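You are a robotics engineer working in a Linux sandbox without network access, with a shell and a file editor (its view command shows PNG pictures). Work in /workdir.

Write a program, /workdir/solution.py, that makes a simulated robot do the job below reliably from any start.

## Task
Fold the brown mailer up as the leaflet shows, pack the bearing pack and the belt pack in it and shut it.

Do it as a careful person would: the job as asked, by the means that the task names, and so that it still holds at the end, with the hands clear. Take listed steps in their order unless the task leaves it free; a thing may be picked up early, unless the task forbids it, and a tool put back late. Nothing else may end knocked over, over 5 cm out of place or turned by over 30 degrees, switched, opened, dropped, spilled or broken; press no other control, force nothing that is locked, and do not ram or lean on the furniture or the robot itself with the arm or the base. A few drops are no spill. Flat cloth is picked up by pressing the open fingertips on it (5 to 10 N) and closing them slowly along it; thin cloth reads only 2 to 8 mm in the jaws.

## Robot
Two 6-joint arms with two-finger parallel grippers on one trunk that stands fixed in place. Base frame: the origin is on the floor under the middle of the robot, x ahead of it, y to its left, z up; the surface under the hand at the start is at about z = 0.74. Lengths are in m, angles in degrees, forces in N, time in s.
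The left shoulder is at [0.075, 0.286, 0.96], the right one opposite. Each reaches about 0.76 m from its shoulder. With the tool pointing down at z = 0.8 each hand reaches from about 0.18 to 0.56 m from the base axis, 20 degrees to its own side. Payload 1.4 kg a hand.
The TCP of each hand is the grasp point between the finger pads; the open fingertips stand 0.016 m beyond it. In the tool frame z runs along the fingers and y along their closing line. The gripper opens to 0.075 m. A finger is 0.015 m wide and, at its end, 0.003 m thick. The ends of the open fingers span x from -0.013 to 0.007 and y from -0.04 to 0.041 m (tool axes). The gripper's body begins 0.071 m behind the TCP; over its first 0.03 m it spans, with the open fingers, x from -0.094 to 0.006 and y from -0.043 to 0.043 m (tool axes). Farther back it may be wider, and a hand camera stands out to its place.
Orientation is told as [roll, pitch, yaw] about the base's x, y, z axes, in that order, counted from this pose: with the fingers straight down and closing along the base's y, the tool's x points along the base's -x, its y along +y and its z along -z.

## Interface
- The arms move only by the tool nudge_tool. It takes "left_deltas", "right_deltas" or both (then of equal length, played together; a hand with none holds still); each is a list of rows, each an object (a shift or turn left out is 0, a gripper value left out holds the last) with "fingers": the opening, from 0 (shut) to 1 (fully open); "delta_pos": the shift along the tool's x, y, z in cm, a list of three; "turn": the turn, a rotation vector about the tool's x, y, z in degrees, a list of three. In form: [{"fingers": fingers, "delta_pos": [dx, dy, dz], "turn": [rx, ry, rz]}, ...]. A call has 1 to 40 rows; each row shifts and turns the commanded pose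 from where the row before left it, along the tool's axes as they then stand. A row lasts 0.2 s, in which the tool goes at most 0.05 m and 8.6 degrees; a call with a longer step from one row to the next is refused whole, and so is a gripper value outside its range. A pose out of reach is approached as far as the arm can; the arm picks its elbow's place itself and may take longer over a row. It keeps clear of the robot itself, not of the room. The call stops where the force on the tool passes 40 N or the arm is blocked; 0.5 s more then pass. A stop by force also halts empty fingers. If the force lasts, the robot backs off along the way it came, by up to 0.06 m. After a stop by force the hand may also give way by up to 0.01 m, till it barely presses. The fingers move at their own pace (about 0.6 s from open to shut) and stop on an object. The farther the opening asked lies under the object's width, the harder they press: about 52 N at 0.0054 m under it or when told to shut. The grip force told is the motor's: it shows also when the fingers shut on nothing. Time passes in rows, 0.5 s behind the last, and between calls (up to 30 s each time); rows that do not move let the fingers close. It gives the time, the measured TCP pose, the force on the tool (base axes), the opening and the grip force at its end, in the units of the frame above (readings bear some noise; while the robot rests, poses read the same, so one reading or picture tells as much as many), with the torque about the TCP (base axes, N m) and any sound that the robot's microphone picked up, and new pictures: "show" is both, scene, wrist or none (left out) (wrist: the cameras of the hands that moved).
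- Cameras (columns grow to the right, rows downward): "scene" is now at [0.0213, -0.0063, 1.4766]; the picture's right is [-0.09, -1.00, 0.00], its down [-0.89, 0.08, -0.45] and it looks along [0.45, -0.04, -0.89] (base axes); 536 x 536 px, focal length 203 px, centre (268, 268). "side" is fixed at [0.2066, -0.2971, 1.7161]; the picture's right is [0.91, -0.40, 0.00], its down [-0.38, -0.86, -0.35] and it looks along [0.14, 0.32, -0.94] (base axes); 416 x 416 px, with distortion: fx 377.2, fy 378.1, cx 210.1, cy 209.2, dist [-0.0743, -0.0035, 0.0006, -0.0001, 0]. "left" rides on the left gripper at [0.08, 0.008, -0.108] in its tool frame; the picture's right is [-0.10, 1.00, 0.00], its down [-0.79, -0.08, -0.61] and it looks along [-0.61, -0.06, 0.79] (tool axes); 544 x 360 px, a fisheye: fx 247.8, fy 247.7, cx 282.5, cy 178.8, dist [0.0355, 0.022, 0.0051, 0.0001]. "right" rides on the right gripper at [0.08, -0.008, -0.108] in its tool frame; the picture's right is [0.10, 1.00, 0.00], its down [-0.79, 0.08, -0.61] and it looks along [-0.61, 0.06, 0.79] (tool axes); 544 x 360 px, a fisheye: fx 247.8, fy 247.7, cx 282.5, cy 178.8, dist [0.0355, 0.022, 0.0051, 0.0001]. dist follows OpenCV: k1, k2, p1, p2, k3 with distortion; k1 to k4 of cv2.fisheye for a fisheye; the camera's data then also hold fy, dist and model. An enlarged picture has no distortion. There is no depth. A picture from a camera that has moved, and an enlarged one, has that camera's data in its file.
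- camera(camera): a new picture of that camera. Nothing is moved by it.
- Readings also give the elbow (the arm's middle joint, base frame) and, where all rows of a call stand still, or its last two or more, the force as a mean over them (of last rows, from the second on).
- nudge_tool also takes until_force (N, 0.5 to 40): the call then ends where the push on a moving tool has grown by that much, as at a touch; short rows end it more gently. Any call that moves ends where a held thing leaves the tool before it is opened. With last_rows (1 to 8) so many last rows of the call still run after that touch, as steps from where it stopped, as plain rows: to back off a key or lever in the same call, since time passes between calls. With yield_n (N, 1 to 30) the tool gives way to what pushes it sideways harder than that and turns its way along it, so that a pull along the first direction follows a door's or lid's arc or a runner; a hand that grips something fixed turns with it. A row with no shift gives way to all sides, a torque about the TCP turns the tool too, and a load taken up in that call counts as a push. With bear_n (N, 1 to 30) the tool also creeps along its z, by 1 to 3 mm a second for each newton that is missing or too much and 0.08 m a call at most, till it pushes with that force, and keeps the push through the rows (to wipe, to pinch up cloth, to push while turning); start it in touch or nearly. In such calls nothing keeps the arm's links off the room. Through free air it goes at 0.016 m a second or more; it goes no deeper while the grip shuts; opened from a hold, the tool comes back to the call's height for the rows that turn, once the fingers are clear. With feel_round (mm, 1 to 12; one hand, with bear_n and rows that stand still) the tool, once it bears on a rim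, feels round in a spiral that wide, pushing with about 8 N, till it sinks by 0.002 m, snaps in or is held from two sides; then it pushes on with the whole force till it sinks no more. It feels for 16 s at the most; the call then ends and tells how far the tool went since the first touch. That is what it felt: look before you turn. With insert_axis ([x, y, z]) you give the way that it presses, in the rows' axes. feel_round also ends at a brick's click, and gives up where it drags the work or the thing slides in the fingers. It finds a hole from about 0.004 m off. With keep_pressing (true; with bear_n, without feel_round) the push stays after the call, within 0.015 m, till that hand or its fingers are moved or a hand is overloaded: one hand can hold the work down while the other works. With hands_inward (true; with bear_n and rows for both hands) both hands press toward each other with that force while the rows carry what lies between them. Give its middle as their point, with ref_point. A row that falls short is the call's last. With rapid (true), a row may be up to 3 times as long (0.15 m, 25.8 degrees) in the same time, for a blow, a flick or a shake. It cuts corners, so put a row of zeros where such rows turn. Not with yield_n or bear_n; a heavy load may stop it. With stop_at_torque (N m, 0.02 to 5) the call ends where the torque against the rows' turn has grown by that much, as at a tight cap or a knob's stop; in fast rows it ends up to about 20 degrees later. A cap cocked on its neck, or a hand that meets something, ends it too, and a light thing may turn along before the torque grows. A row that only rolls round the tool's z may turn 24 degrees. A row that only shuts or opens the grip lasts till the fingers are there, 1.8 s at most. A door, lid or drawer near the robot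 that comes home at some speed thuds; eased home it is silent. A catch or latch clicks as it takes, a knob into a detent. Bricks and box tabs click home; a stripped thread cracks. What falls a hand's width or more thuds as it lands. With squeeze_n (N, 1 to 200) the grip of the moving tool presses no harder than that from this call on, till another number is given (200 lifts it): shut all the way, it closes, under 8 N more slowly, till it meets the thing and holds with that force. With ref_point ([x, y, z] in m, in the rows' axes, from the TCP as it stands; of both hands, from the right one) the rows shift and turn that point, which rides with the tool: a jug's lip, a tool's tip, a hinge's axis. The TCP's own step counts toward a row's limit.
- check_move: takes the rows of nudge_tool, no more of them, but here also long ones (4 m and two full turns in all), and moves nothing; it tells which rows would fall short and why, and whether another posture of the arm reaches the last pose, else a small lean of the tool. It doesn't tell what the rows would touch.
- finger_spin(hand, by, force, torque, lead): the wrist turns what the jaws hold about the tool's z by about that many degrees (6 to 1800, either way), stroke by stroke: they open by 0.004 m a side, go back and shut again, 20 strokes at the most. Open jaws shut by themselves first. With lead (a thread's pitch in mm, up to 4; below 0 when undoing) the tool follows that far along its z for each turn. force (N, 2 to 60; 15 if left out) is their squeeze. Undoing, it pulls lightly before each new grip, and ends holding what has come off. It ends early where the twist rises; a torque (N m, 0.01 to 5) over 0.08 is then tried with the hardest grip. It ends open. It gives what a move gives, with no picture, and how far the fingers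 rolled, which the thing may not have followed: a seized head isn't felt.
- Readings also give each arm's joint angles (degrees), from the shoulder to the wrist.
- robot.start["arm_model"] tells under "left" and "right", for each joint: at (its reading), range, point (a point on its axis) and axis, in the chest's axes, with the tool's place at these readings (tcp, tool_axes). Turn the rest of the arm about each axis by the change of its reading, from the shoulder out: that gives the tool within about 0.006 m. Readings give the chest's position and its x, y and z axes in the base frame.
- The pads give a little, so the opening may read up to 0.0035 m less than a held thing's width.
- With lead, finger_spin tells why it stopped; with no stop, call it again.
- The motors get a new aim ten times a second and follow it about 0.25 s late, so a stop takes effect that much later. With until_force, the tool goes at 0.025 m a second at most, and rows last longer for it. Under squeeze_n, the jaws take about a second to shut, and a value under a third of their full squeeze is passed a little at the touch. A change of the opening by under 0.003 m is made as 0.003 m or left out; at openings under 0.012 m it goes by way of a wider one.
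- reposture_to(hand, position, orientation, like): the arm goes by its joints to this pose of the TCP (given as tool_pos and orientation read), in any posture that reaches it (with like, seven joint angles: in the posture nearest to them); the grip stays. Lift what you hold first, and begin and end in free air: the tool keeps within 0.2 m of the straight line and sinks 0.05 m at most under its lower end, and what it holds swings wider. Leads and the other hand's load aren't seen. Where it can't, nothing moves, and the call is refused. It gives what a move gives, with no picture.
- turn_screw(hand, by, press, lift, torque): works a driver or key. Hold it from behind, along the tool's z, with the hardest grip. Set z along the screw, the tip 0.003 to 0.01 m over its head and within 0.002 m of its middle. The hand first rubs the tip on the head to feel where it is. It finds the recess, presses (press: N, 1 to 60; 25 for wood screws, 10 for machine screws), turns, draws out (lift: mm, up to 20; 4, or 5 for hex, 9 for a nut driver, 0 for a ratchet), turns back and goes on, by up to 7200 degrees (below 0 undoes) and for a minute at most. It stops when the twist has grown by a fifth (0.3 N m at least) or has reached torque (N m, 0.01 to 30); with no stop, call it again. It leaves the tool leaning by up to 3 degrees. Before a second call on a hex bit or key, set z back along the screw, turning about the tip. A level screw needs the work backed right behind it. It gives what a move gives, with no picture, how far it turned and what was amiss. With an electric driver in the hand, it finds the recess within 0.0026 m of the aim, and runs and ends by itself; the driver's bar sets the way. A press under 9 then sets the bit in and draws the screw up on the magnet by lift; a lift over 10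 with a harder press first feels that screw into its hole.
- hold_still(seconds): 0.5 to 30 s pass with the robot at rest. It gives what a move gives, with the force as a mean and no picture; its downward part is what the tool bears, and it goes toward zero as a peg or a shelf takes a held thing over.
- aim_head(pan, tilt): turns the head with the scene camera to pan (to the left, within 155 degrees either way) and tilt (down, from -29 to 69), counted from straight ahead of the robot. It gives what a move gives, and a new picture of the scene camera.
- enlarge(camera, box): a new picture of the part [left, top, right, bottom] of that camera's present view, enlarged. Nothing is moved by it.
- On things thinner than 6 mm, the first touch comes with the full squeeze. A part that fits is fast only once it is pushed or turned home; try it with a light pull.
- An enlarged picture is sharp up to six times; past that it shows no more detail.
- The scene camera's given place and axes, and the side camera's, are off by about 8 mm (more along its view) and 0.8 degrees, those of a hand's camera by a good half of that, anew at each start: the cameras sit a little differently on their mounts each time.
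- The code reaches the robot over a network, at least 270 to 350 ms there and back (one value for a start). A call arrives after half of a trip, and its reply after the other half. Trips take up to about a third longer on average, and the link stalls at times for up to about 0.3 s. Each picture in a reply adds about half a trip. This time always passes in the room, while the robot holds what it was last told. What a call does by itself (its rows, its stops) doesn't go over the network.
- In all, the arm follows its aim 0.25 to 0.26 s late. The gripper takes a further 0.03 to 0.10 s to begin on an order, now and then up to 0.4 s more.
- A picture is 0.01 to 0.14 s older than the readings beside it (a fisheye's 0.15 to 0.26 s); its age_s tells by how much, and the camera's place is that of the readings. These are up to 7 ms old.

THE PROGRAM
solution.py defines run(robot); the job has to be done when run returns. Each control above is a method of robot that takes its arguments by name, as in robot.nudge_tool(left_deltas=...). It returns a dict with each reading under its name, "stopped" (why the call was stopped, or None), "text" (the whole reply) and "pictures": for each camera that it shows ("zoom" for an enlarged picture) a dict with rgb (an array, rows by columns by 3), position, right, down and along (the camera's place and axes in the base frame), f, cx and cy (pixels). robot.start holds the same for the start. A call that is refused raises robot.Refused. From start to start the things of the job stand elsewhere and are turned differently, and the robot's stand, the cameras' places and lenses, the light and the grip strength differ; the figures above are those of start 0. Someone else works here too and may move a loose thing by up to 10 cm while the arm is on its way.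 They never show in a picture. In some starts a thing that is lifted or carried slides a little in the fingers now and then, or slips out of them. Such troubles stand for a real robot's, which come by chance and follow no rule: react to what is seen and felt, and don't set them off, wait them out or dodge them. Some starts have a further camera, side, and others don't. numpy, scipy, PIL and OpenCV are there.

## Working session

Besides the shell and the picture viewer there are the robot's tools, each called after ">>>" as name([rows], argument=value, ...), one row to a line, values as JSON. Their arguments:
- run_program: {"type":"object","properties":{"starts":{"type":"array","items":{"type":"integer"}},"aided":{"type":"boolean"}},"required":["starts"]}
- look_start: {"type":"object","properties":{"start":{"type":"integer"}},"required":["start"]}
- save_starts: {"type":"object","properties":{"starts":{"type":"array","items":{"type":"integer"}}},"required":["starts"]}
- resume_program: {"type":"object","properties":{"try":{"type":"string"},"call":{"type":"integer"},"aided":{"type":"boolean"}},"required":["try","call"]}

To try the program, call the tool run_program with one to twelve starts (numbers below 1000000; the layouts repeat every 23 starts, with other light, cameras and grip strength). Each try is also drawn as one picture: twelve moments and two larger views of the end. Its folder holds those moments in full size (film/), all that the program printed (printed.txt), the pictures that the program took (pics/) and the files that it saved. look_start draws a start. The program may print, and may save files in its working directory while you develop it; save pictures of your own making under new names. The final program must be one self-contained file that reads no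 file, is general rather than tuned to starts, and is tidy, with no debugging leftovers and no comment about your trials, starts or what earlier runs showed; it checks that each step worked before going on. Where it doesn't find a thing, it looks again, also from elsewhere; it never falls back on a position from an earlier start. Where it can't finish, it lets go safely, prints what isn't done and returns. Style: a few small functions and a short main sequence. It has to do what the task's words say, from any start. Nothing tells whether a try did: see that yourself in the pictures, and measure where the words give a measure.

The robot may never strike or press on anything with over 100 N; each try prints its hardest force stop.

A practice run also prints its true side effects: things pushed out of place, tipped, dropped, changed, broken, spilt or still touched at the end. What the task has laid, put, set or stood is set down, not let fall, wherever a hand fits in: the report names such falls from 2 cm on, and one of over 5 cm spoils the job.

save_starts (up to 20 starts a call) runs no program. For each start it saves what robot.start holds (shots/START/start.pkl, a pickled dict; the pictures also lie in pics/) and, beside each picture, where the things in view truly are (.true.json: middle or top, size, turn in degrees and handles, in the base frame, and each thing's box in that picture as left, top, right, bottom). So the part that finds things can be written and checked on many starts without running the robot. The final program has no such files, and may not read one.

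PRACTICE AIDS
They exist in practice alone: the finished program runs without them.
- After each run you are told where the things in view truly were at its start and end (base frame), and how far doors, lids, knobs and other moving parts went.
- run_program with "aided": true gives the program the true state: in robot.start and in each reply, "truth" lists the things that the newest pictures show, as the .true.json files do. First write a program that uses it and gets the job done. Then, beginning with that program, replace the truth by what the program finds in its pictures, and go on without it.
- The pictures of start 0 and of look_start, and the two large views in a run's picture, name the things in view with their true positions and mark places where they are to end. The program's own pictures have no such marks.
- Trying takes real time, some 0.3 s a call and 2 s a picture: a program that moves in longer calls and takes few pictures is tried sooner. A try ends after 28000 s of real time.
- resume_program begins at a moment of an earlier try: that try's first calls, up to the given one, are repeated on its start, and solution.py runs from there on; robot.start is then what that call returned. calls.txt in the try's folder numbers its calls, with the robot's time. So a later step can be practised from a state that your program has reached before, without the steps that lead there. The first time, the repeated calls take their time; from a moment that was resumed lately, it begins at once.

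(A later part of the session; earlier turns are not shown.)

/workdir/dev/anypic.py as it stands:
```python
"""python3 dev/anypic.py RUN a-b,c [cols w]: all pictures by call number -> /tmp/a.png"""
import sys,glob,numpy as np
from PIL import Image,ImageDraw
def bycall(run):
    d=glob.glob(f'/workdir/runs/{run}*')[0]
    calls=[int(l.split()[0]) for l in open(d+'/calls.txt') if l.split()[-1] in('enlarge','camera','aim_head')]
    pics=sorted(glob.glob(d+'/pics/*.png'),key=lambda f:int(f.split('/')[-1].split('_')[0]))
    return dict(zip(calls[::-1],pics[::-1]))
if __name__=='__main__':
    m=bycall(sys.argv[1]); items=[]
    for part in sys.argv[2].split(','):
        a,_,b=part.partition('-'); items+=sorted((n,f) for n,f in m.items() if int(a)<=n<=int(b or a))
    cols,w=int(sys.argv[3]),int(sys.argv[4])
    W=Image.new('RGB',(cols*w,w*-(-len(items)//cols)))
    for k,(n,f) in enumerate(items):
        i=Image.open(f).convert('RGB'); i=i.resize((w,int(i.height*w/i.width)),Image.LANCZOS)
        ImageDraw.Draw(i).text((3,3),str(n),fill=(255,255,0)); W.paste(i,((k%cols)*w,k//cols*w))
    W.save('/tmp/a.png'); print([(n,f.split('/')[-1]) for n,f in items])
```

>>> run_program(starts=[136,137,138,139,140,141], aided=false)

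```text
start 136: the program ran to its end; ended at 1022 s after 360 calls; force stops 0; side effects: none; picture: runs/103_start136/film.png
truly, at the start (base frame, m): brown mailer middle [0.459, 0.015, 0.741], turned -99.0 degrees; bearing pack middle [0.484, 0.314, 0.748], turned -34.0 degrees; brown mailer inside top [0.463, 0.014, 0.743], turned -99.0 degrees; belt pack middle [0.551, -0.329, 0.748], turned 99.0 degrees; brown mailer right front ear middle [0.363, -0.079, 0.741], turned to -0.0 degrees (shut 90.0, open 0.0); brown mailer right wall top middle [0.435, -0.133, 0.741], turned to 0.0 degrees (shut 90.0, open 0.0); brown mailer right outer wall middle [0.44, -0.101, 0.741], turned to -0.0 degrees (shut 90.0, open 0.0); brown mailer right inner wall middle [0.43, -0.165, 0.741], turned to 0.0 degrees (shut 90.0, open 0.0); brown mailer left front ear middle [0.398, 0.134, 0.741], turned to -0.0 degrees (shut 90.0, open 0.0); brown mailer front wall middle [0.379, 0.028, 0.741], turned to 0.0 degrees (shut 90.0, open 0.0); brown mailer left outer wall middle [0.478, 0.131, 0.741], turned to -0.0 degrees (shut 90.0, open 0.0); brown mailer left wall top middle [0.484, 0.163, 0.741], turned to 0.0 degrees (shut 90.0, open 0.0); brown mailer right back ear middle [0.521, -0.105, 0.741], turned to 0.0 degrees (shut 90.0, open 0.0); brown mailer left inner wall middle [0.489, 0.194, 0.741], turned to 0.0 degrees (shut 90.0, open 0.0); brown mailer back wall middle [0.54, 0.002, 0.741], turned to -0.0 degrees (shut 90.0, open 0.0); brown mailer left back ear middle [0.556, 0.108, 0.741], turned to 0.0 degrees (shut 90.0, open 0.0)
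truly, at the end (base frame, m): brown mailer middle [0.389, 0.044, 0.741], turned -88.0 degrees; bearing pack middle [0.39, 0.073, 0.751], turned 2.0 degrees; brown mailer inside top [0.393, 0.044, 0.743], turned -88.0 degrees; belt pack middle [0.39, 0.014, 0.751], turned -179.0 degrees; brown mailer left wall top middle [0.386, 0.129, 0.8], turned to 80.7 degrees (shut 90.0, open 0.0); brown mailer left front ear middle [0.356, 0.128, 0.769], turned to 89.5 degrees (shut 90.0, open 0.0); brown mailer left outer wall middle [0.386, 0.132, 0.771], turned to 89.6 degrees (shut 90.0, open 0.0); brown mailer left inner wall middle [0.386, 0.125, 0.772], turned to 98.5 degrees (shut 90.0, open 0.0); brown mailer left lid wing middle [0.388, 0.116, 0.777], turned to 103.3 degrees (shut 90.0, open 0.0); brown mailer left back ear middle [0.415, 0.13, 0.769], turned to 89.5 degrees (shut 90.0, open 0.0); brown mailer front wall middle [0.336, 0.042, 0.77], turned to 89.2 degrees (shut 90.0, open 0.0); brown mailer tuck flap middle [0.339, 0.042, 0.769], turned to 88.2 degrees (shut 90.0, open 0.0); brown mailer lid middle [0.389, 0.044, 0.797], turned to 91.4 degrees (shut 90.0, open 0.0); brown mailer right wall top middle [0.392, -0.041, 0.8], turned to 81.8 degrees (shut 90.0, open 0.0); brown mailer right front ear middle [0.362, -0.042, 0.769], turned to 89.5 degrees (shut 90.0, open 0.0); silicone sock middle [0.423, 0.498, 0.75], turned -90.0 degrees
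truly, parts that move: brown mailer right front ear turns from 90 (shut) to 0 (open) degrees: -0 at the start, -30.5 to 166 on the way, 89.5 at the end; brown mailer right wall top turns from 90 (shut) to 0 (open) degrees: 0 at the start, -0.7 to 97.9 on the way, 81.8 at the end; brown mailer right outer wall turns from 90 (shut) to 0 (open) degrees: -0 at the start, -0.1 to 90.2 on the way, 89.6 at the end; brown mailer right inner wall turns from 90 (shut) to 0 (open) degrees: 0 at the start, 0 to 106.2 on the way, 97.5 at the end; brown mailer left front ear turns from 90 (shut) to 0 (open) degrees: -0 at the start, -30.5 to 164.7 on the way, 89.5 at the end; brown mailer front wall turns from 90 (shut) to 0 (open) degrees: 0 at the start, 0 to 148.6 on the way, 89.2 at the end; brown mailer left outer wall turns from 90 (shut) to 0 (open) degrees: -0 at the start, -0.1 to 89.9 on the way, 89.6 at the end; brown mailer left wall top turns from 90 (shut) to 0 (open) degrees: 0 at the start, 0 to 98.2 on the way, 80.7 at the end
shut the lid: the mailer is not where, or not folded as, it should be
Stopped: the mailer is not where, or not folded as, it should be.  Not done: shut the lid.

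start 137: the program ran to its end; ended at 1172 s after 391 calls; force stops 1, the hardest at 40 N; side effects: none; picture: runs/103_start137/film.png
truly, at the start (base frame, m): brown mailer middle [0.454, -0.398, 0.741], turned 84.0 degrees; bearing pack middle [0.601, -0.064, 0.748], turned -46.0 degrees; brown mailer inside top [0.45, -0.398, 0.743], turned 84.0 degrees; belt pack middle [0.171, -0.508, 0.748], turned 102.0 degrees; brown mailer left lid wing middle [0.284, -0.48, 0.741], turned to 0.0 degrees (shut 90.0, open 0.0); brown mailer left back ear middle [0.364, -0.498, 0.741], turned to 0.0 degrees (shut 90.0, open 0.0); brown mailer tuck flap middle [0.218, -0.375, 0.741], turned to -0.0 degrees (shut 90.0, open 0.0); brown mailer left inner wall middle [0.436, -0.579, 0.741], turned to 0.0 degrees (shut 90.0, open 0.0); brown mailer lid middle [0.294, -0.382, 0.741], turned to -0.0 degrees (shut 90.0, open 0.0); brown mailer left wall top middle [0.439, -0.548, 0.741], turned to 0.0 degrees (shut 90.0, open 0.0); brown mailer left outer wall middle [0.443, -0.515, 0.741], turned to -0.0 degrees (shut 90.0, open 0.0); brown mailer back wall middle [0.373, -0.39, 0.741], turned to -0.0 degrees (shut 90.0, open 0.0); brown mailer left front ear middle [0.523, -0.514, 0.741], turned to -0.0 degrees (shut 90.0, open 0.0); brown mailer right lid wing middle [0.303, -0.285, 0.741], turned to 0.0 degrees (shut 90.0, open 0.0); leaflet middle [0.588, -0.674, 0.873], turned -139.0 degrees; brown mailer right back ear middle [0.386, -0.283, 0.741], turned to 0.0 degrees (shut 90.0, open 0.0)
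truly, at the end (base frame, m): brown mailer middle [0.466, -0.156, 0.741], turned -100.0 degrees; bearing pack middle [0.132, -0.566, 0.748], turned -147.0 degrees; brown mailer inside top [0.47, -0.157, 0.743], turned -100.0 degrees; belt pack middle [0.201, -0.662, 0.748], turned 42.0 degrees; brown mailer right wall top middle [0.443, -0.286, 0.783], turned to 52.6 degrees (shut 90.0, open 0.0); brown mailer right front ear middle [0.416, -0.237, 0.772], turned to 81.7 degrees (shut 90.0, open 0.0); brown mailer right inner wall middle [0.447, -0.26, 0.797], turned to 64.8 degrees (shut 90.0, open 0.0); brown mailer right outer wall middle [0.446, -0.265, 0.761], turned to 41.0 degrees (shut 90.0, open 0.0); brown mailer right lid wing middle [0.522, -0.266, 0.849], turned to -0.1 degrees (shut 90.0, open 0.0); brown mailer right back ear middle [0.485, -0.248, 0.773], turned to 85.3 degrees (shut 90.0, open 0.0); brown mailer front wall middle [0.41, -0.146, 0.77], turned to 81.1 degrees (shut 90.0, open 0.0); brown mailer left inner wall middle [0.497, 0.023, 0.742], turned to 0.4 degrees (shut 90.0, open 0.0); brown mailer left front ear middle [0.443, -0.049, 0.771], turned to 44.1 degrees (shut 90.0, open 0.0)
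truly, parts that move: brown mailer left lid wing turns from 90 (shut) to 0 (open) degrees: 0 at the start, -1.3 to 0.6 on the way, -0.3 at the end; brown mailer left back ear turns from 90 (shut) to 0 (open) degrees: 0 at the start, -31.7 to 159.4 on the way, 83.9 at the end; brown mailer tuck flap turns from 90 (shut) to 0 (open) degrees: -0 at the start, -1.5 to 1.1 on the way, -1.3 at the end; brown mailer left inner wall turns from 90 (shut) to 0 (open) degrees: 0 at the start, 0 to 1.2 on the way, 0.4 at the end; brown mailer lid turns from 90 (shut) to 0 (open) degrees: -0 at the start, -15 to 26.3 on the way, -1.1 at the end; brown mailer left wall top turns from 90 (shut) to 0 (open) degrees: 0 at the start, -0.8 to 0.9 on the way, -0.5 at the end; brown mailer left outer wall turns from 90 (shut) to 0 (open) degrees: -0 at the start, -0.4 to 3.7 on the way, 0.2 at the end; brown mailer back wall turns from 90 (shut) to 0 (open) degrees: -0 at the start, -1.3 to 150.5 on the way, 78.7 at the end
crease the lid: a move was cut short: stopped in row 10 (left hand): the arm was blocked (hand on something outside); the commanded pose is now the measured one
raise the back wall: a move was cut short: stopped in row 5 (right hand): the force on the tool passed its limit at 40 N (the readings are from after the stop); the commanded pose is now the measured one
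roll a side wall in: the result is not as it should be
roll a side wall in: the right hand cannot reach its work
roll a side wall in: the right hand cannot reach its work
roll a side wall in: the right hand cannot reach its work
Stopped: it did not work in four attempts.  Not done: roll a side wall in; lift a side flap; roll a side wall in; belt pack; bearing pack; fold the tuck flap; fold the wings; shut the lid.

start 138: the program ran to its end; ended at 1058 s after 371 calls; force stops 0; side effects: none; picture: runs/103_start138/film.png
truly, at the start (base frame, m): brown mailer middle [0.391, -0.078, 0.741], turned -73.0 degrees; bearing pack middle [0.341, 0.198, 0.748], turned -30.0 degrees; brown mailer inside top [0.395, -0.077, 0.743], turned -73.0 degrees; belt pack middle [0.318, -0.303, 0.748], turned -83.0 degrees; brown mailer right front ear middle [0.347, -0.205, 0.741], turned to -0.0 degrees (shut 90.0, open 0.0); brown mailer left inner wall middle [0.337, 0.095, 0.741], turned to 0.0 degrees (shut 90.0, open 0.0); brown mailer left wall top middle [0.347, 0.065, 0.741], turned to 0.0 degrees (shut 90.0, open 0.0); brown mailer left outer wall middle [0.356, 0.034, 0.741], turned to -0.0 degrees (shut 90.0, open 0.0); brown mailer right outer wall middle [0.426, -0.19, 0.741], turned to -0.0 degrees (shut 90.0, open 0.0); brown mailer front wall middle [0.314, -0.102, 0.741], turned to 0.0 degrees (shut 90.0, open 0.0); brown mailer right wall top middle [0.436, -0.221, 0.741], turned to 0.0 degrees (shut 90.0, open 0.0); brown mailer left front ear middle [0.283, 0.001, 0.741], turned to -0.0 degrees (shut 90.0, open 0.0); brown mailer right inner wall middle [0.445, -0.252, 0.741], turned to 0.0 degrees (shut 90.0, open 0.0); brown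 mailer left back ear middle [0.436, 0.049, 0.741], turned to 0.0 degrees (shut 90.0, open 0.0); brown mailer right back ear middle [0.5, -0.157, 0.741], turned to 0.0 degrees (shut 90.0, open 0.0); brown mailer back wall middle [0.469, -0.054, 0.741], turned to -0.0 degrees (shut 90.0, open 0.0)
truly, at the end (base frame, m): brown mailer middle [0.378, 0.062, 0.741], turned -93.0 degrees; bearing pack middle [0.383, 0.091, 0.751], turned -5.0 degrees; brown mailer inside top [0.382, 0.062, 0.743], turned -93.0 degrees; belt pack middle [0.379, 0.032, 0.751], turned -1.0 degrees; brown mailer left wall top middle [0.382, 0.147, 0.8], turned to 82.2 degrees (shut 90.0, open 0.0); brown mailer left front ear middle [0.352, 0.149, 0.769], turned to 89.5 degrees (shut 90.0, open 0.0); brown mailer left outer wall middle [0.382, 0.151, 0.771], turned to 89.6 degrees (shut 90.0, open 0.0); brown mailer left inner wall middle [0.381, 0.143, 0.772], turned to 97.0 degrees (shut 90.0, open 0.0); brown mailer left lid wing middle [0.382, 0.134, 0.777], turned to 103.3 degrees (shut 90.0, open 0.0); silicone sock middle [0.323, 0.498, 0.75], turned -90.0 degrees; brown mailer left back ear middle [0.41, 0.146, 0.769], turned to 89.5 degrees (shut 90.0, open 0.0); brown mailer front wall middle [0.325, 0.065, 0.77], turned to 89.1 degrees (shut 90.0, open 0.0); brown mailer tuck flap middle [0.328, 0.064, 0.769], turned to 88.2 degrees (shut 90.0, open 0.0); brown mailer lid middle [0.378, 0.062, 0.797], turned to 91.3 degrees (shut 90.0, open 0.0); brown mailer right wall top middle [0.374, -0.023, 0.8], turned to 83.2 degrees (shut 90.0, open 0.0); brown mailer right front ear middle [0.344, -0.022, 0.769], turned to 89.5 degrees (shut 90.0, open 0.0)
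truly, parts that move: brown mailer right front ear turns from 90 (shut) to 0 (open) degrees: -0 at the start, -27.5 to 166.7 on the way, 89.5 at the end; brown mailer left inner wall turns from 90 (shut) to 0 (open) degrees: 0 at the start, 0 to 108.8 on the way, 97 at the end; brown mailer left wall top turns from 90 (shut) to 0 (open) degrees: 0 at the start, -0.9 to 98.2 on the way, 82.2 at the end; brown mailer left outer wall turns from 90 (shut) to 0 (open) degrees: -0 at the start, -0.1 to 89.8 on the way, 89.6 at the end; brown mailer right outer wall turns from 90 (shut) to 0 (open) degrees: -0 at the start, -0.1 to 90 on the way, 89.6 at the end; brown mailer front wall turns from 90 (shut) to 0 (open) degrees: 0 at the start, 0 to 147.5 on the way, 89.1 at the end; brown mailer right wall top turns from 90 (shut) to 0 (open) degrees: 0 at the start, -0.6 to 98 on the way, 83.2 at the end; brown mailer left front ear turns from 90 (shut) to 0 (open) degrees: -0 at the start, -27.5 to 163.5 on the way, 89.5 at the end
fold the back wall up: the result is not as it should be
The mailer is folded, packed and shut.

start 139: the program ran to its end; ended at 982 s after 349 calls; force stops 0; side effects: none; picture: runs/103_start139/film.png
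truly, at the start (base frame, m): brown mailer middle [0.36, -0.066, 0.741], turned -120.0 degrees; bearing pack middle [0.377, 0.228, 0.748], turned -160.0 degrees; brown mailer inside top [0.363, -0.068, 0.743], turned -120.0 degrees; belt pack middle [0.491, -0.343, 0.748], turned 32.0 degrees; brown mailer right back ear middle [0.376, -0.199, 0.741], turned to 0.0 degrees (shut 90.0, open 0.0); brown mailer right outer wall middle [0.302, -0.168, 0.741], turned to -0.0 degrees (shut 90.0, open 0.0); brown mailer right wall top middle [0.286, -0.196, 0.741], turned to 0.0 degrees (shut 90.0, open 0.0); brown mailer right inner wall middle [0.27, -0.224, 0.741], turned to 0.0 degrees (shut 90.0, open 0.0); brown mailer back wall middle [0.431, -0.106, 0.741], turned to -0.0 degrees (shut 90.0, open 0.0); brown mailer right lid wing middle [0.452, -0.231, 0.741], turned to 0.0 degrees (shut 90.0, open 0.0); brown mailer right front ear middle [0.237, -0.12, 0.741], turned to -0.0 degrees (shut 90.0, open 0.0); brown mailer front wall middle [0.289, -0.026, 0.741], turned to 0.0 degrees (shut 90.0, open 0.0); brown mailer left front ear middle [0.343, 0.067, 0.741], turned to -0.0 degrees (shut 90.0, open 0.0); brown mailer lid middle [0.5, -0.145, 0.741], turned to -0.0 degrees (shut 90.0, open 0.0); brown mailer left outer wall middle [0.417, 0.036, 0.741], turned to -0.0 degrees (shut 90.0, open 0.0); brown mailer left wall top middle [0.433, 0.065, 0.741], turned to 0.0 degrees (shut 90.0, open 0.0)
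truly, at the end (base frame, m): brown mailer middle [0.4, -0.06, 0.741], turned -86.0 degrees; bearing pack middle [0.403, -0.024, 0.751], turned -176.0 degrees; brown mailer inside top [0.404, -0.06, 0.743], turned -86.0 degrees; belt pack middle [0.399, -0.092, 0.751], turned 4.0 degrees; silicone sock middle [0.323, 0.448, 0.75], turned -90.0 degrees; brown mailer right front ear middle [0.376, -0.147, 0.769], turned to 89.5 degrees (shut 90.0, open 0.0); brown mailer right wall top middle [0.406, -0.145, 0.8], turned to 82.8 degrees (shut 90.0, open 0.0); brown mailer right outer wall middle [0.406, -0.148, 0.771], turned to 89.6 degrees (shut 90.0, open 0.0); brown mailer right inner wall middle [0.405, -0.141, 0.772], turned to 96.4 degrees (shut 90.0, open 0.0); brown mailer right lid wing middle [0.406, -0.132, 0.777], turned to 103.3 degrees (shut 90.0, open 0.0); brown mailer front wall middle [0.347, -0.063, 0.77], turned to 89.2 degrees (shut 90.0, open 0.0); brown mailer tuck flap middle [0.35, -0.063, 0.769], turned to 88.2 degrees (shut 90.0, open 0.0); brown mailer lid middle [0.4, -0.06, 0.797], turned to 91.4 degrees (shut 90.0, open 0.0); brown mailer left wall top middle [0.394, 0.025, 0.8], turned to 80.4 degrees (shut 90.0, open 0.0); brown mailer left front ear middle [0.364, 0.023, 0.769], turned to 89.5 degrees (shut 90.0, open 0.0); brown mailer left outer wall middle [0.394, 0.028, 0.771], turned to 89.6 degrees (shut 90.0, open 0.0)
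truly, parts that move: brown mailer right back ear turns from 90 (shut) to 0 (open) degrees: 0 at the start, -33 to 169.2 on the way, 89.5 at the end; brown mailer right outer wall turns from 90 (shut) to 0 (open) degrees: -0 at the start, -0.1 to 90 on the way, 89.6 at the end; brown mailer right wall top turns from 90 (shut) to 0 (open) degrees: 0 at the start, 0 to 98.2 on the way, 82.8 at the end; brown mailer right inner wall turns from 90 (shut) to 0 (open) degrees: 0 at the start, 0 to 110.4 on the way, 96.4 at the end; brown mailer back wall turns from 90 (shut) to 0 (open) degrees: -0 at the start, -0 to 151 on the way, 91.2 at the end; brown mailer right lid wing turns from 90 (shut) to 0 (open) degrees: 0 at the start, 0 to 172 on the way, 103.3 at the end; brown mailer right front ear turns from 90 (shut) to 0 (open) degrees: -0 at the start, -28.7 to 164.8 on the way, 89.5 at the end; brown mailer front wall turns from 90 (shut) to 0 (open) degrees: 0 at the start, 0 to 148.2 on the way, 89.2 at the end
The mailer is folded, packed and shut.

start 140: the program ran to its end; ended at 1246 s after 441 calls; force stops 0; side effects: none; picture: runs/103_start140/film.png
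truly, at the start (base frame, m): brown mailer middle [0.408, -0.084, 0.741], turned 6.0 degrees; bearing pack middle [0.33, 0.266, 0.748], turned -138.0 degrees; brown mailer inside top [0.407, -0.08, 0.743], turned 6.0 degrees; belt pack middle [0.476, -0.312, 0.748], turned 55.0 degrees; brown mailer left lid wing middle [0.293, 0.067, 0.741], turned to 0.0 degrees (shut 90.0, open 0.0); brown mailer left back ear middle [0.292, -0.016, 0.741], turned to 0.0 degrees (shut 90.0, open 0.0); brown mailer lid middle [0.391, 0.077, 0.741], turned to -0.0 degrees (shut 90.0, open 0.0); brown mailer left outer wall middle [0.291, -0.096, 0.741], turned to -0.0 degrees (shut 90.0, open 0.0); brown mailer left wall top middle [0.259, -0.1, 0.741], turned to -0.0 degrees (shut 90.0, open 0.0); brown mailer back wall middle [0.399, -0.003, 0.741], turned to -0.0 degrees (shut 90.0, open 0.0); brown mailer left inner wall middle [0.227, -0.103, 0.741], turned to -0.0 degrees (shut 90.0, open 0.0); brown mailer tuck flap middle [0.382, 0.152, 0.741], turned to -0.0 degrees (shut 90.0, open 0.0); brown mailer left front ear middle [0.309, -0.175, 0.741], turned to -0.0 degrees (shut 90.0, open 0.0); brown mailer front wall middle [0.417, -0.165, 0.741], turned to 0.0 degrees (shut 90.0, open 0.0); brown mailer right lid wing middle [0.488, 0.088, 0.741], turned to 0.0 degrees (shut 90.0, open 0.0); brown mailer right back ear middle [0.507, 0.007, 0.741], turned to 0.0 degrees (shut 90.0, open 0.0)
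truly, at the end (base frame, m): brown mailer middle [0.367, 0.03, 0.741], turned -83.0 degrees; bearing pack middle [0.367, 0.057, 0.751], turned -173.0 degrees; brown mailer inside top [0.371, 0.031, 0.743], turned -83.0 degrees; belt pack middle [0.376, -0.001, 0.751], turned 6.0 degrees; brown mailer left wall top middle [0.357, 0.115, 0.8], turned to 82.5 degrees (shut 90.0, open 0.0); brown mailer left front ear middle [0.327, 0.111, 0.769], turned to 89.5 degrees (shut 90.0, open 0.0); brown mailer left outer wall middle [0.357, 0.118, 0.771], turned to 89.6 degrees (shut 90.0, open 0.0); brown mailer left inner wall middle [0.357, 0.111, 0.772], turned to 96.7 degrees (shut 90.0, open 0.0); brown mailer left lid wing middle [0.359, 0.102, 0.777], turned to 103.2 degrees (shut 90.0, open 0.0); silicone sock middle [0.323, 0.498, 0.75], turned -90.0 degrees; brown mailer left back ear middle [0.386, 0.118, 0.769], turned to 89.5 degrees (shut 90.0, open 0.0); brown mailer right front ear middle [0.348, -0.058, 0.769], turned to 89.5 degrees (shut 90.0, open 0.0); brown mailer right wall top middle [0.378, -0.054, 0.8], turned to 80.3 degrees (shut 90.0, open 0.0); brown mailer right outer wall middle [0.378, -0.057, 0.771], turned to 89.6 degrees (shut 90.0, open 0.0); brown mailer front wall middle [0.315, 0.024, 0.77], turned to 89.2 degrees (shut 90.0, open 0.0); brown mailer tuck flap middle [0.318, 0.024, 0.769], turned to 88.1 degrees (shut 90.0, open 0.0)
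truly, parts that move: brown mailer left lid wing turns from 90 (shut) to 0 (open) degrees: 0 at the start, 0 to 172 on the way, 103.2 at the end; brown mailer left back ear turns from 90 (shut) to 0 (open) degrees: 0 at the start, -32.6 to 160.1 on the way, 89.5 at the end; brown mailer lid turns from 90 (shut) to 0 (open) degrees: -0 at the start, -10.2 to 91.4 on the way, 91.4 at the end; brown mailer left outer wall turns from 90 (shut) to 0 (open) degrees: -0 at the start, -0 to 89.8 on the way, 89.6 at the end; brown mailer left wall top turns from 90 (shut) to 0 (open) degrees: -0 at the start, -0.7 to 98.2 on the way, 82.5 at the end; brown mailer back wall turns from 90 (shut) to 0 (open) degrees: -0 at the start, -0 to 150.8 on the way, 91.2 at the end; brown mailer left inner wall turns from 90 (shut) to 0 (open) degrees: -0 at the start, -0 to 107.7 on the way, 96.7 at the end; brown mailer tuck flap turns from 90 (shut) to 0 (open) degrees: -0 at the start, -0.6 to 115.8 on the way, 88.1 at the end
roll a side wall in: the result is not as it should be
The mailer is folded, packed and shut.

start 141: the program ran to its end; ended at 979 s after 351 calls; force stops 0; side effects: none; picture: runs/103_start141/film.png
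truly, at the start (base frame, m): brown mailer middle [0.398, -0.08, 0.741], turned -125.0 degrees; bearing pack middle [0.467, 0.288, 0.748], turned -95.0 degrees; brown mailer inside top [0.401, -0.082, 0.743], turned -125.0 degrees; belt pack middle [0.37, -0.303, 0.748], turned -171.0 degrees; brown mailer left front ear middle [0.395, 0.054, 0.741], turned to -0.0 degrees (shut 90.0, open 0.0); brown mailer right outer wall middle [0.33, -0.176, 0.741], turned to -0.0 degrees (shut 90.0, open 0.0); brown mailer right wall top middle [0.311, -0.202, 0.741], turned to 0.0 degrees (shut 90.0, open 0.0); brown mailer right back ear middle [0.401, -0.214, 0.741], turned to 0.0 degrees (shut 90.0, open 0.0); brown mailer front wall middle [0.332, -0.033, 0.741], turned to 0.0 degrees (shut 90.0, open 0.0); brown mailer right inner wall middle [0.293, -0.228, 0.741], turned to 0.0 degrees (shut 90.0, open 0.0); brown mailer right front ear middle [0.27, -0.121, 0.741], turned to -0.0 degrees (shut 90.0, open 0.0); brown mailer left outer wall middle [0.466, 0.016, 0.741], turned to -0.0 degrees (shut 90.0, open 0.0); brown mailer back wall middle [0.464, -0.127, 0.741], turned to -0.0 degrees (shut 90.0, open 0.0); brown mailer left wall top middle [0.485, 0.042, 0.741], turned to 0.0 degrees (shut 90.0, open 0.0); brown mailer right lid wing middle [0.473, -0.254, 0.741], turned to 0.0 degrees (shut 90.0, open 0.0); brown mailer left inner wall middle [0.503, 0.068, 0.741], turned to 0.0 degrees (shut 90.0, open 0.0)
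truly, at the end (base frame, m): brown mailer middle [0.374, -0.004, 0.741], turned -88.0 degrees; bearing pack middle [0.376, 0.025, 0.751], turned -178.0 degrees; brown mailer inside top [0.378, -0.004, 0.743], turned -88.0 degrees; belt pack middle [0.373, -0.034, 0.751], turned -179.0 degrees; silicone sock middle [0.373, 0.448, 0.75], turned -90.0 degrees; brown mailer left wall top middle [0.37, 0.081, 0.8], turned to 81.0 degrees (shut 90.0, open 0.0); brown mailer left front ear middle [0.34, 0.079, 0.769], turned to 89.5 degrees (shut 90.0, open 0.0); brown mailer right wall top middle [0.377, -0.09, 0.8], turned to 80.9 degrees (shut 90.0, open 0.0); brown mailer right front ear middle [0.347, -0.091, 0.769], turned to 89.5 degrees (shut 90.0, open 0.0); brown mailer left outer wall middle [0.37, 0.084, 0.771], turned to 89.6 degrees (shut 90.0, open 0.0); brown mailer left inner wall middle [0.37, 0.077, 0.772], turned to 98.2 degrees (shut 90.0, open 0.0); brown mailer left lid wing middle [0.371, 0.068, 0.777], turned to 103.2 degrees (shut 90.0, open 0.0); brown mailer right outer wall middle [0.377, -0.093, 0.771], turned to 89.6 degrees (shut 90.0, open 0.0); brown mailer right inner wall middle [0.377, -0.086, 0.772], turned to 98.3 degrees (shut 90.0, open 0.0); brown mailer left back ear middle [0.399, 0.082, 0.769], turned to 89.5 degrees (shut 90.0, open 0.0); brown mailer right lid wing middle [0.377, -0.076, 0.777], turned to 103.3 degrees (shut 90.0, open 0.0)
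truly, parts that move: brown mailer left front ear turns from 90 (shut) to 0 (open) degrees: -0 at the start, -28.9 to 164.3 on the way, 89.5 at the end; brown mailer right outer wall turns from 90 (shut) to 0 (open) degrees: -0 at the start, -0 to 90.3 on the way, 89.6 at the end; brown mailer right wall top turns from 90 (shut) to 0 (open) degrees: 0 at the start, -0.8 to 98.4 on the way, 80.9 at the end; brown mailer right back ear turns from 90 (shut) to 0 (open) degrees: 0 at the start, -31.8 to 165.9 on the way, 89.5 at the end; brown mailer front wall turns from 90 (shut) to 0 (open) degrees: 0 at the start, 0 to 148.3 on the way, 89.1 at the end; brown mailer right inner wall turns from 90 (shut) to 0 (open) degrees: 0 at the start, 0 to 111 on the way, 98.3 at the end; brown mailer right front ear turns from 90 (shut) to 0 (open) degrees: -0 at the start, -28.9 to 165.4 on the way, 89.5 at the end; brown mailer left outer wall turns from 90 (shut) to 0 (open) degrees: -0 at the start, -0.1 to 90.4 on the way, 89.6 at the end
The mailer is folded, packed and shut.
```

```bash
cd /workdir; cat src/62_sides.py; tail -8 runs/103_start136/calls.txt | tr '\n' ';'; python3 dev/anypic.py 103_start136 340-360 4 380; cp /tmp/a.png /tmp/a136.png; tail -62 runs/103_start137/calls.txt | awk '{printf "%s %s;",$1,substr($4,1,5)}'; python3 dev/anypic.py 103_start137 315-391 5 300
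```

```text
def on_front_wall(shift=(0, 0, 0), grip=None, force=0):
    return Way(vec(38, -53, 34.5) + shift, tool(90, 38, 1), -force * Z, grip)


ABOVE_FRONT_WALL = on_front_wall((14, 0, 74), 62)


def hold_front_wall(holder, force=10, shift=0 * Z):
    holder.fly(ABOVE_FRONT_WALL)
    holder.pinch(on_front_wall(shift - 3 * Y), on_front_wall(shift))
    holder.move(on_front_wall(shift, force=force))


def release_front_wall(holder, shift=0 * Z):
    holder.move(on_front_wall(shift), on_front_wall(shift, 62), on_front_wall(shift), ABOVE_FRONT_WALL)
    holder.park()


def push_ear(hand, end, start, over, reach, axes_at):
    """Sweeps the shut fingers round the hinge of the front (-1) or the back (+1) ear."""
    def behind(angle, radius=reach, out=0, force=0):
        wall = 85 if end < 0 else 80
        up, inward = swung(0, end * Y, 1, wall), swung(0, end * Y, 0, wall, 1)
        along, push = cos(angle) * X + sin(angle) * inward, cos(angle) * inward - sin(angle) * X
        return Way(vec(85 + out, end * 52.5, 1.5 + out / 3) + 22 * up + radius * along - 4 * push, axes_at(angle), force * push, SHUT)

    rest = 0.6 * over - 25
    hand.fly(behind(start, 52, 75))
    hand.move(behind(start, 52, 30), behind(start, 52),
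              *[behind(angle, force=np.interp(angle, (10, 70, 130, 168), (0, 1.4, 1.6, 2.4))) for angle in np.linspace(start + 10, over, 18)])
    hand.move(*[behind(angle) for angle in np.linspace(over, rest, 7)], behind(rest, out=75))


def lid_lean(hand):
    """How far the lid leans forward from upright."""
    return hand.fold('back') + hand.fold('lid') - 90


def stand_lid_up(hand):
    """The back wall sags at the least jolt, and a lid that leans forward is in the hands' way.
    Both are set right by pinching the lid and its wing from the side."""
    def astride(x, grip, pull=0, down=0, wall=96, lean=-9):
        return Way(swung(vec(x, 52.5 - 56 * sin(lean), 57), Y, 58, wall), spin(-9 * X) @ tool(90, 48), vec(0, -pull, -down), grip)

    now = {'wall': np.clip(hand.fold('back'), 70, 90), 'lean': np.clip(lid_lean(hand), -20, 15)}
    hand.fly(astride(160, OPEN, **now))
    hand.pinch(astride(54, OPEN, **now))
    hand.move(astride(54, SHUT, 0, 4, **now), astride(54, SHUT, 3, 7), astride(54, SHUT, 3, 7), astride(54, SHUT, 0.7, 3), pace=10)
    hand.move(astride(54, 58, 0.7, 2.6), astride(54, 58), astride(170, 58))
    hand.assume({'back': 87, 'lid': -2})


def fold_ears(hand, holder):
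    """The ears are folded far over, so that they rest square: one that sticks out is lifted by the side flap, and its wall with it."""
    hold_front_wall(holder, 13)
    hand.look('back', 'lid')
    if hand.fold('lid') > 3 or hand.fold('back') < 68:
        stand_lid_up(hand)
    slipped_off_before = hand.fold('back ear') != 0
    push_ear(hand, 1, -72, 100, 25 if slipped_off_before else 31, lambda angle: tool(0, np.interp(angle, (-20, 80), (0, 32)), 45))
    push_ear(hand, 1, 15, 166, 33, lambda angle: tool(90, np.interp(angle, (60, 130), (36, 27)), -32))
    push_ear(hand, -1, -65, 150, 33, lambda angle: tool(90, 35, np.interp(angle, (100, 140), (-15, -3))))
    hand.park()
    release_front_wall(holder)


def pushing(point, out, grip=SHUT, force=NO_FORCE):
    """The pad that lies toward the box's middle at a point."""
    return with_pad(point, tool(0, np.interp(point[0], (130, 185), (35, 15)), out), -X, force, grip)


def under_side_flap(angle, force=0):
    return pushing(swung(vec(88.2, -18, 1.5), X, np.interp(angle, (40, 90), (96, 84)), angle, -3), np.interp(angle, (40, 90), (45, 25)), SHUT, swung(0, X, 0, angle, force))


def over_side_flap(angle):
    return pushing(swung(vec(88, -18, 60), X, np.interp(angle, (90, 180), (26, 46)), angle, -3), np.interp(angle, (90, 150), (25, 12)),
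                   np.interp(angle, (90, 135), (SHUT, OPEN)), swung(0, X, 0, angle, np.interp(angle, (90, 110), (1.5, 3))))


ABOVE_SIDE_FLAP = pushing(vec(225, -18, 115), 45)
SIDE_FLAP = 'outer', 'rim', 'inner'
DOWN_THE_INNER_WALL = pushing(vec(45, -17, 44), 10, 58, -2 * Z), pushing(vec(48, -15, 38), 8, 48, -Z), pushing(vec(54, -13, 30), 5, 39)


def lift_side_flap(hand, holder):
    """The holder lifts the mailer, so that a finger gets under the flap and can bend it up."""
    hold_front_wall(holder, 0)
    hand.look()
    hand.fly(pushing(vec(245, -20, 40), 45))
    holder.move(on_front_wall(32 * Z))
    hand.move(pushing(vec(228, -20, 7), 45), pushing(vec(188, -20, 7), 45), under_side_flap(15))
    holder.move(*[on_front_wall(force=force) for force in (0, 0, 10)], pace=12)
    hand.move(*[under_side_flap(angle, 1) for angle in range(20, 81, 10)], *[under_side_flap(angle) for angle in range(70, 19, -10)],
              pushing(vec(245, -20, 40), 45), ABOVE_SIDE_FLAP)
    hand.park()
    release_front_wall(holder)


def pinch_side_wall(hand):
    """Holds the rolled wall ever more tightly and strokes it down, till its tabs click.  The hand has just room between the front wall and the lid."""
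    def astride(height, grip, force=NO_FORCE):
        return Way(vec(min(90 - grip / 2, 85), np.interp(height, (20, 36, 70), (-7, -12, -22)), height), tool(0, 35), force, grip)

    hand.move(astride(29, 30))
    for grip, force in ((12, 4), (10, 6), (8, 8)):
        hand.move(astride(35, 22), astride(36, 22), astride(36, grip), astride(36, grip, X))
        hand.move(astride(33, grip, vec(1.5, 0, -3)), astride(22, grip, vec(1.5, 0, -force)), astride(22, grip, vec(1.5, 0, -force)), pace=5)
        hand.move(astride(22, 15, -3 * Z), astride(22, 15), astride(22, 26))
        if hand.heard('click'):
            break
    hand.move(astride(30, 36), astride(70, 36), astride(100, 36))


def roll_flat_flap(hand):
    hand.move(pushing(vec(225, -18, 20), 45), under_side_flap(10),
              *[under_side_flap(angle, np.interp(angle, (20, 70), (0, 1))) for angle in range(20, 81, 10)],
              *[over_side_flap(angle) for angle in range(90, 196, 7)], *DOWN_THE_INNER_WALL, braced=True)


def roll_curled_flap(hand, holder=None):
    """A flap that has sprung back: one finger raises the outer wall and keeps it up,
    while the other presses the rim level and strokes the inner wall down."""
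    def behind(angle, radius=47, out=45, grip=OPEN, push=0, down=0):
        return with_pad(swung(vec(88.2, -8 - radius / 5, 1.5), X, radius, angle, -2), tool(0, np.interp(out, (45, 58), (35, 17)), out), X,
                        swung(0, X, 0, angle, push) - down * Z, grip)

    hand.move(behind(30, 90), *[behind(angle, push=(angle - 30) / 40) for angle in range(30, 91, 10)], behind(90, 47, 58, 60, 2), braced=True)
    hand.move(behind(90, 47, 58, 34, 2), *[behind(90, 28, 58, 34, 2 + down / 8, down) for down in (0, 20, 20, 0)], behind(90, 47, 45, 34, 2), pace=10, braced=True)
    hand.move(behind(90, 45, 25, 34, 2, 1), behind(90, 34, 15, 34, 0.5, 3), behind(90, 24, 5, 31, 0, 2), pace=10, braced=True)


def roll_side_wall(hand, holder):
    """Leads the side flap up and over the ears, and pinches it together.  The tabs cannot go home while the back wall
    leans out, which the flap may bring about when it is first rolled; so it may take a second go."""
    hold_front_wall(holder)
    hand.fly(ABOVE_SIDE_FLAP)
    hand.look('back', 'lid', *SIDE_FLAP)
    for _ in range(2):
        if not hand.frame.is_settled('back') or lid_lean(hand) > 3:
            stand_lid_up(hand)
            hand.fly(ABOVE_SIDE_FLAP)
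        if not hand.heard('click'):
            (roll_curled_flap if hand.fold('rim') + hand.fold('inner') > 50 else roll_flat_flap)(hand)
            pinch_side_wall(hand)
        if hand.heard('click'):
            hand.assume(LATCHED)
            break
        hand.fly(ABOVE_SIDE_FLAP)
        hand.look('back', 'lid', *SIDE_FLAP)
    hand.park()
    release_front_wall(holder)


353 1014.8 s reposture_to;354 1015.1 s enlarge;355 1016.2 s camera;356 1017.2 s enlarge;357 1018.3 s camera;358 1019.3 s enlarge;359 1021.1 s reposture_to;360 1022.2 s reposture_to;[(347, '400_zoom.png'), (348, '401_scene.png'), (349, '402_zoom.png'), (350, '403_scene.png'), (351, '404_zoom.png'), (354, '407_zoom.png'), (355, '408_scene.png'), (356, '409_zoom.png'), (357, '410_scene.png'), (358, '411_zoom.png')]
330 nudge;331 nudge;332 nudge;333 nudge;334 nudge;335 nudge;336 nudge;337 nudge;338 nudge;339 nudge;340 nudge;341 nudge;342 nudge;343 nudge;344 nudge;345 nudge;346 nudge;347 nudge;348 enlar;349 nudge;350 nudge;351 nudge;352 enlar;353 nudge;354 nudge;355 nudge;356 nudge;357 enlar;358 nudge;359 nudge;360 repos;361 repos;362 enlar;363 nudge;364 nudge;365 nudge;366 nudge;367 nudge;368 nudge;369 enlar;370 nudge;371 nudge;372 nudge;373 nudge;374 enlar;375 nudge;376 nudge;377 repos;378 repos;379 enlar;380 nudge;381 nudge;382 nudge;383 nudge;384 enlar;385 nudge;386 nudge;387 repos;388 repos;389 enlar;390 repos;391 repos;[(327, '376_zoom.png'), (348, '398_zoom.png'), (352, '402_zoom.png'), (357, '408_zoom.png'), (362, '413_zoom.png'), (369, '420_zoom.png'), (374, '426_zoom.png'), (379, '431_zoom.png'), (384, '436_zoom.png'), (389, '441_zoom.png')]
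```

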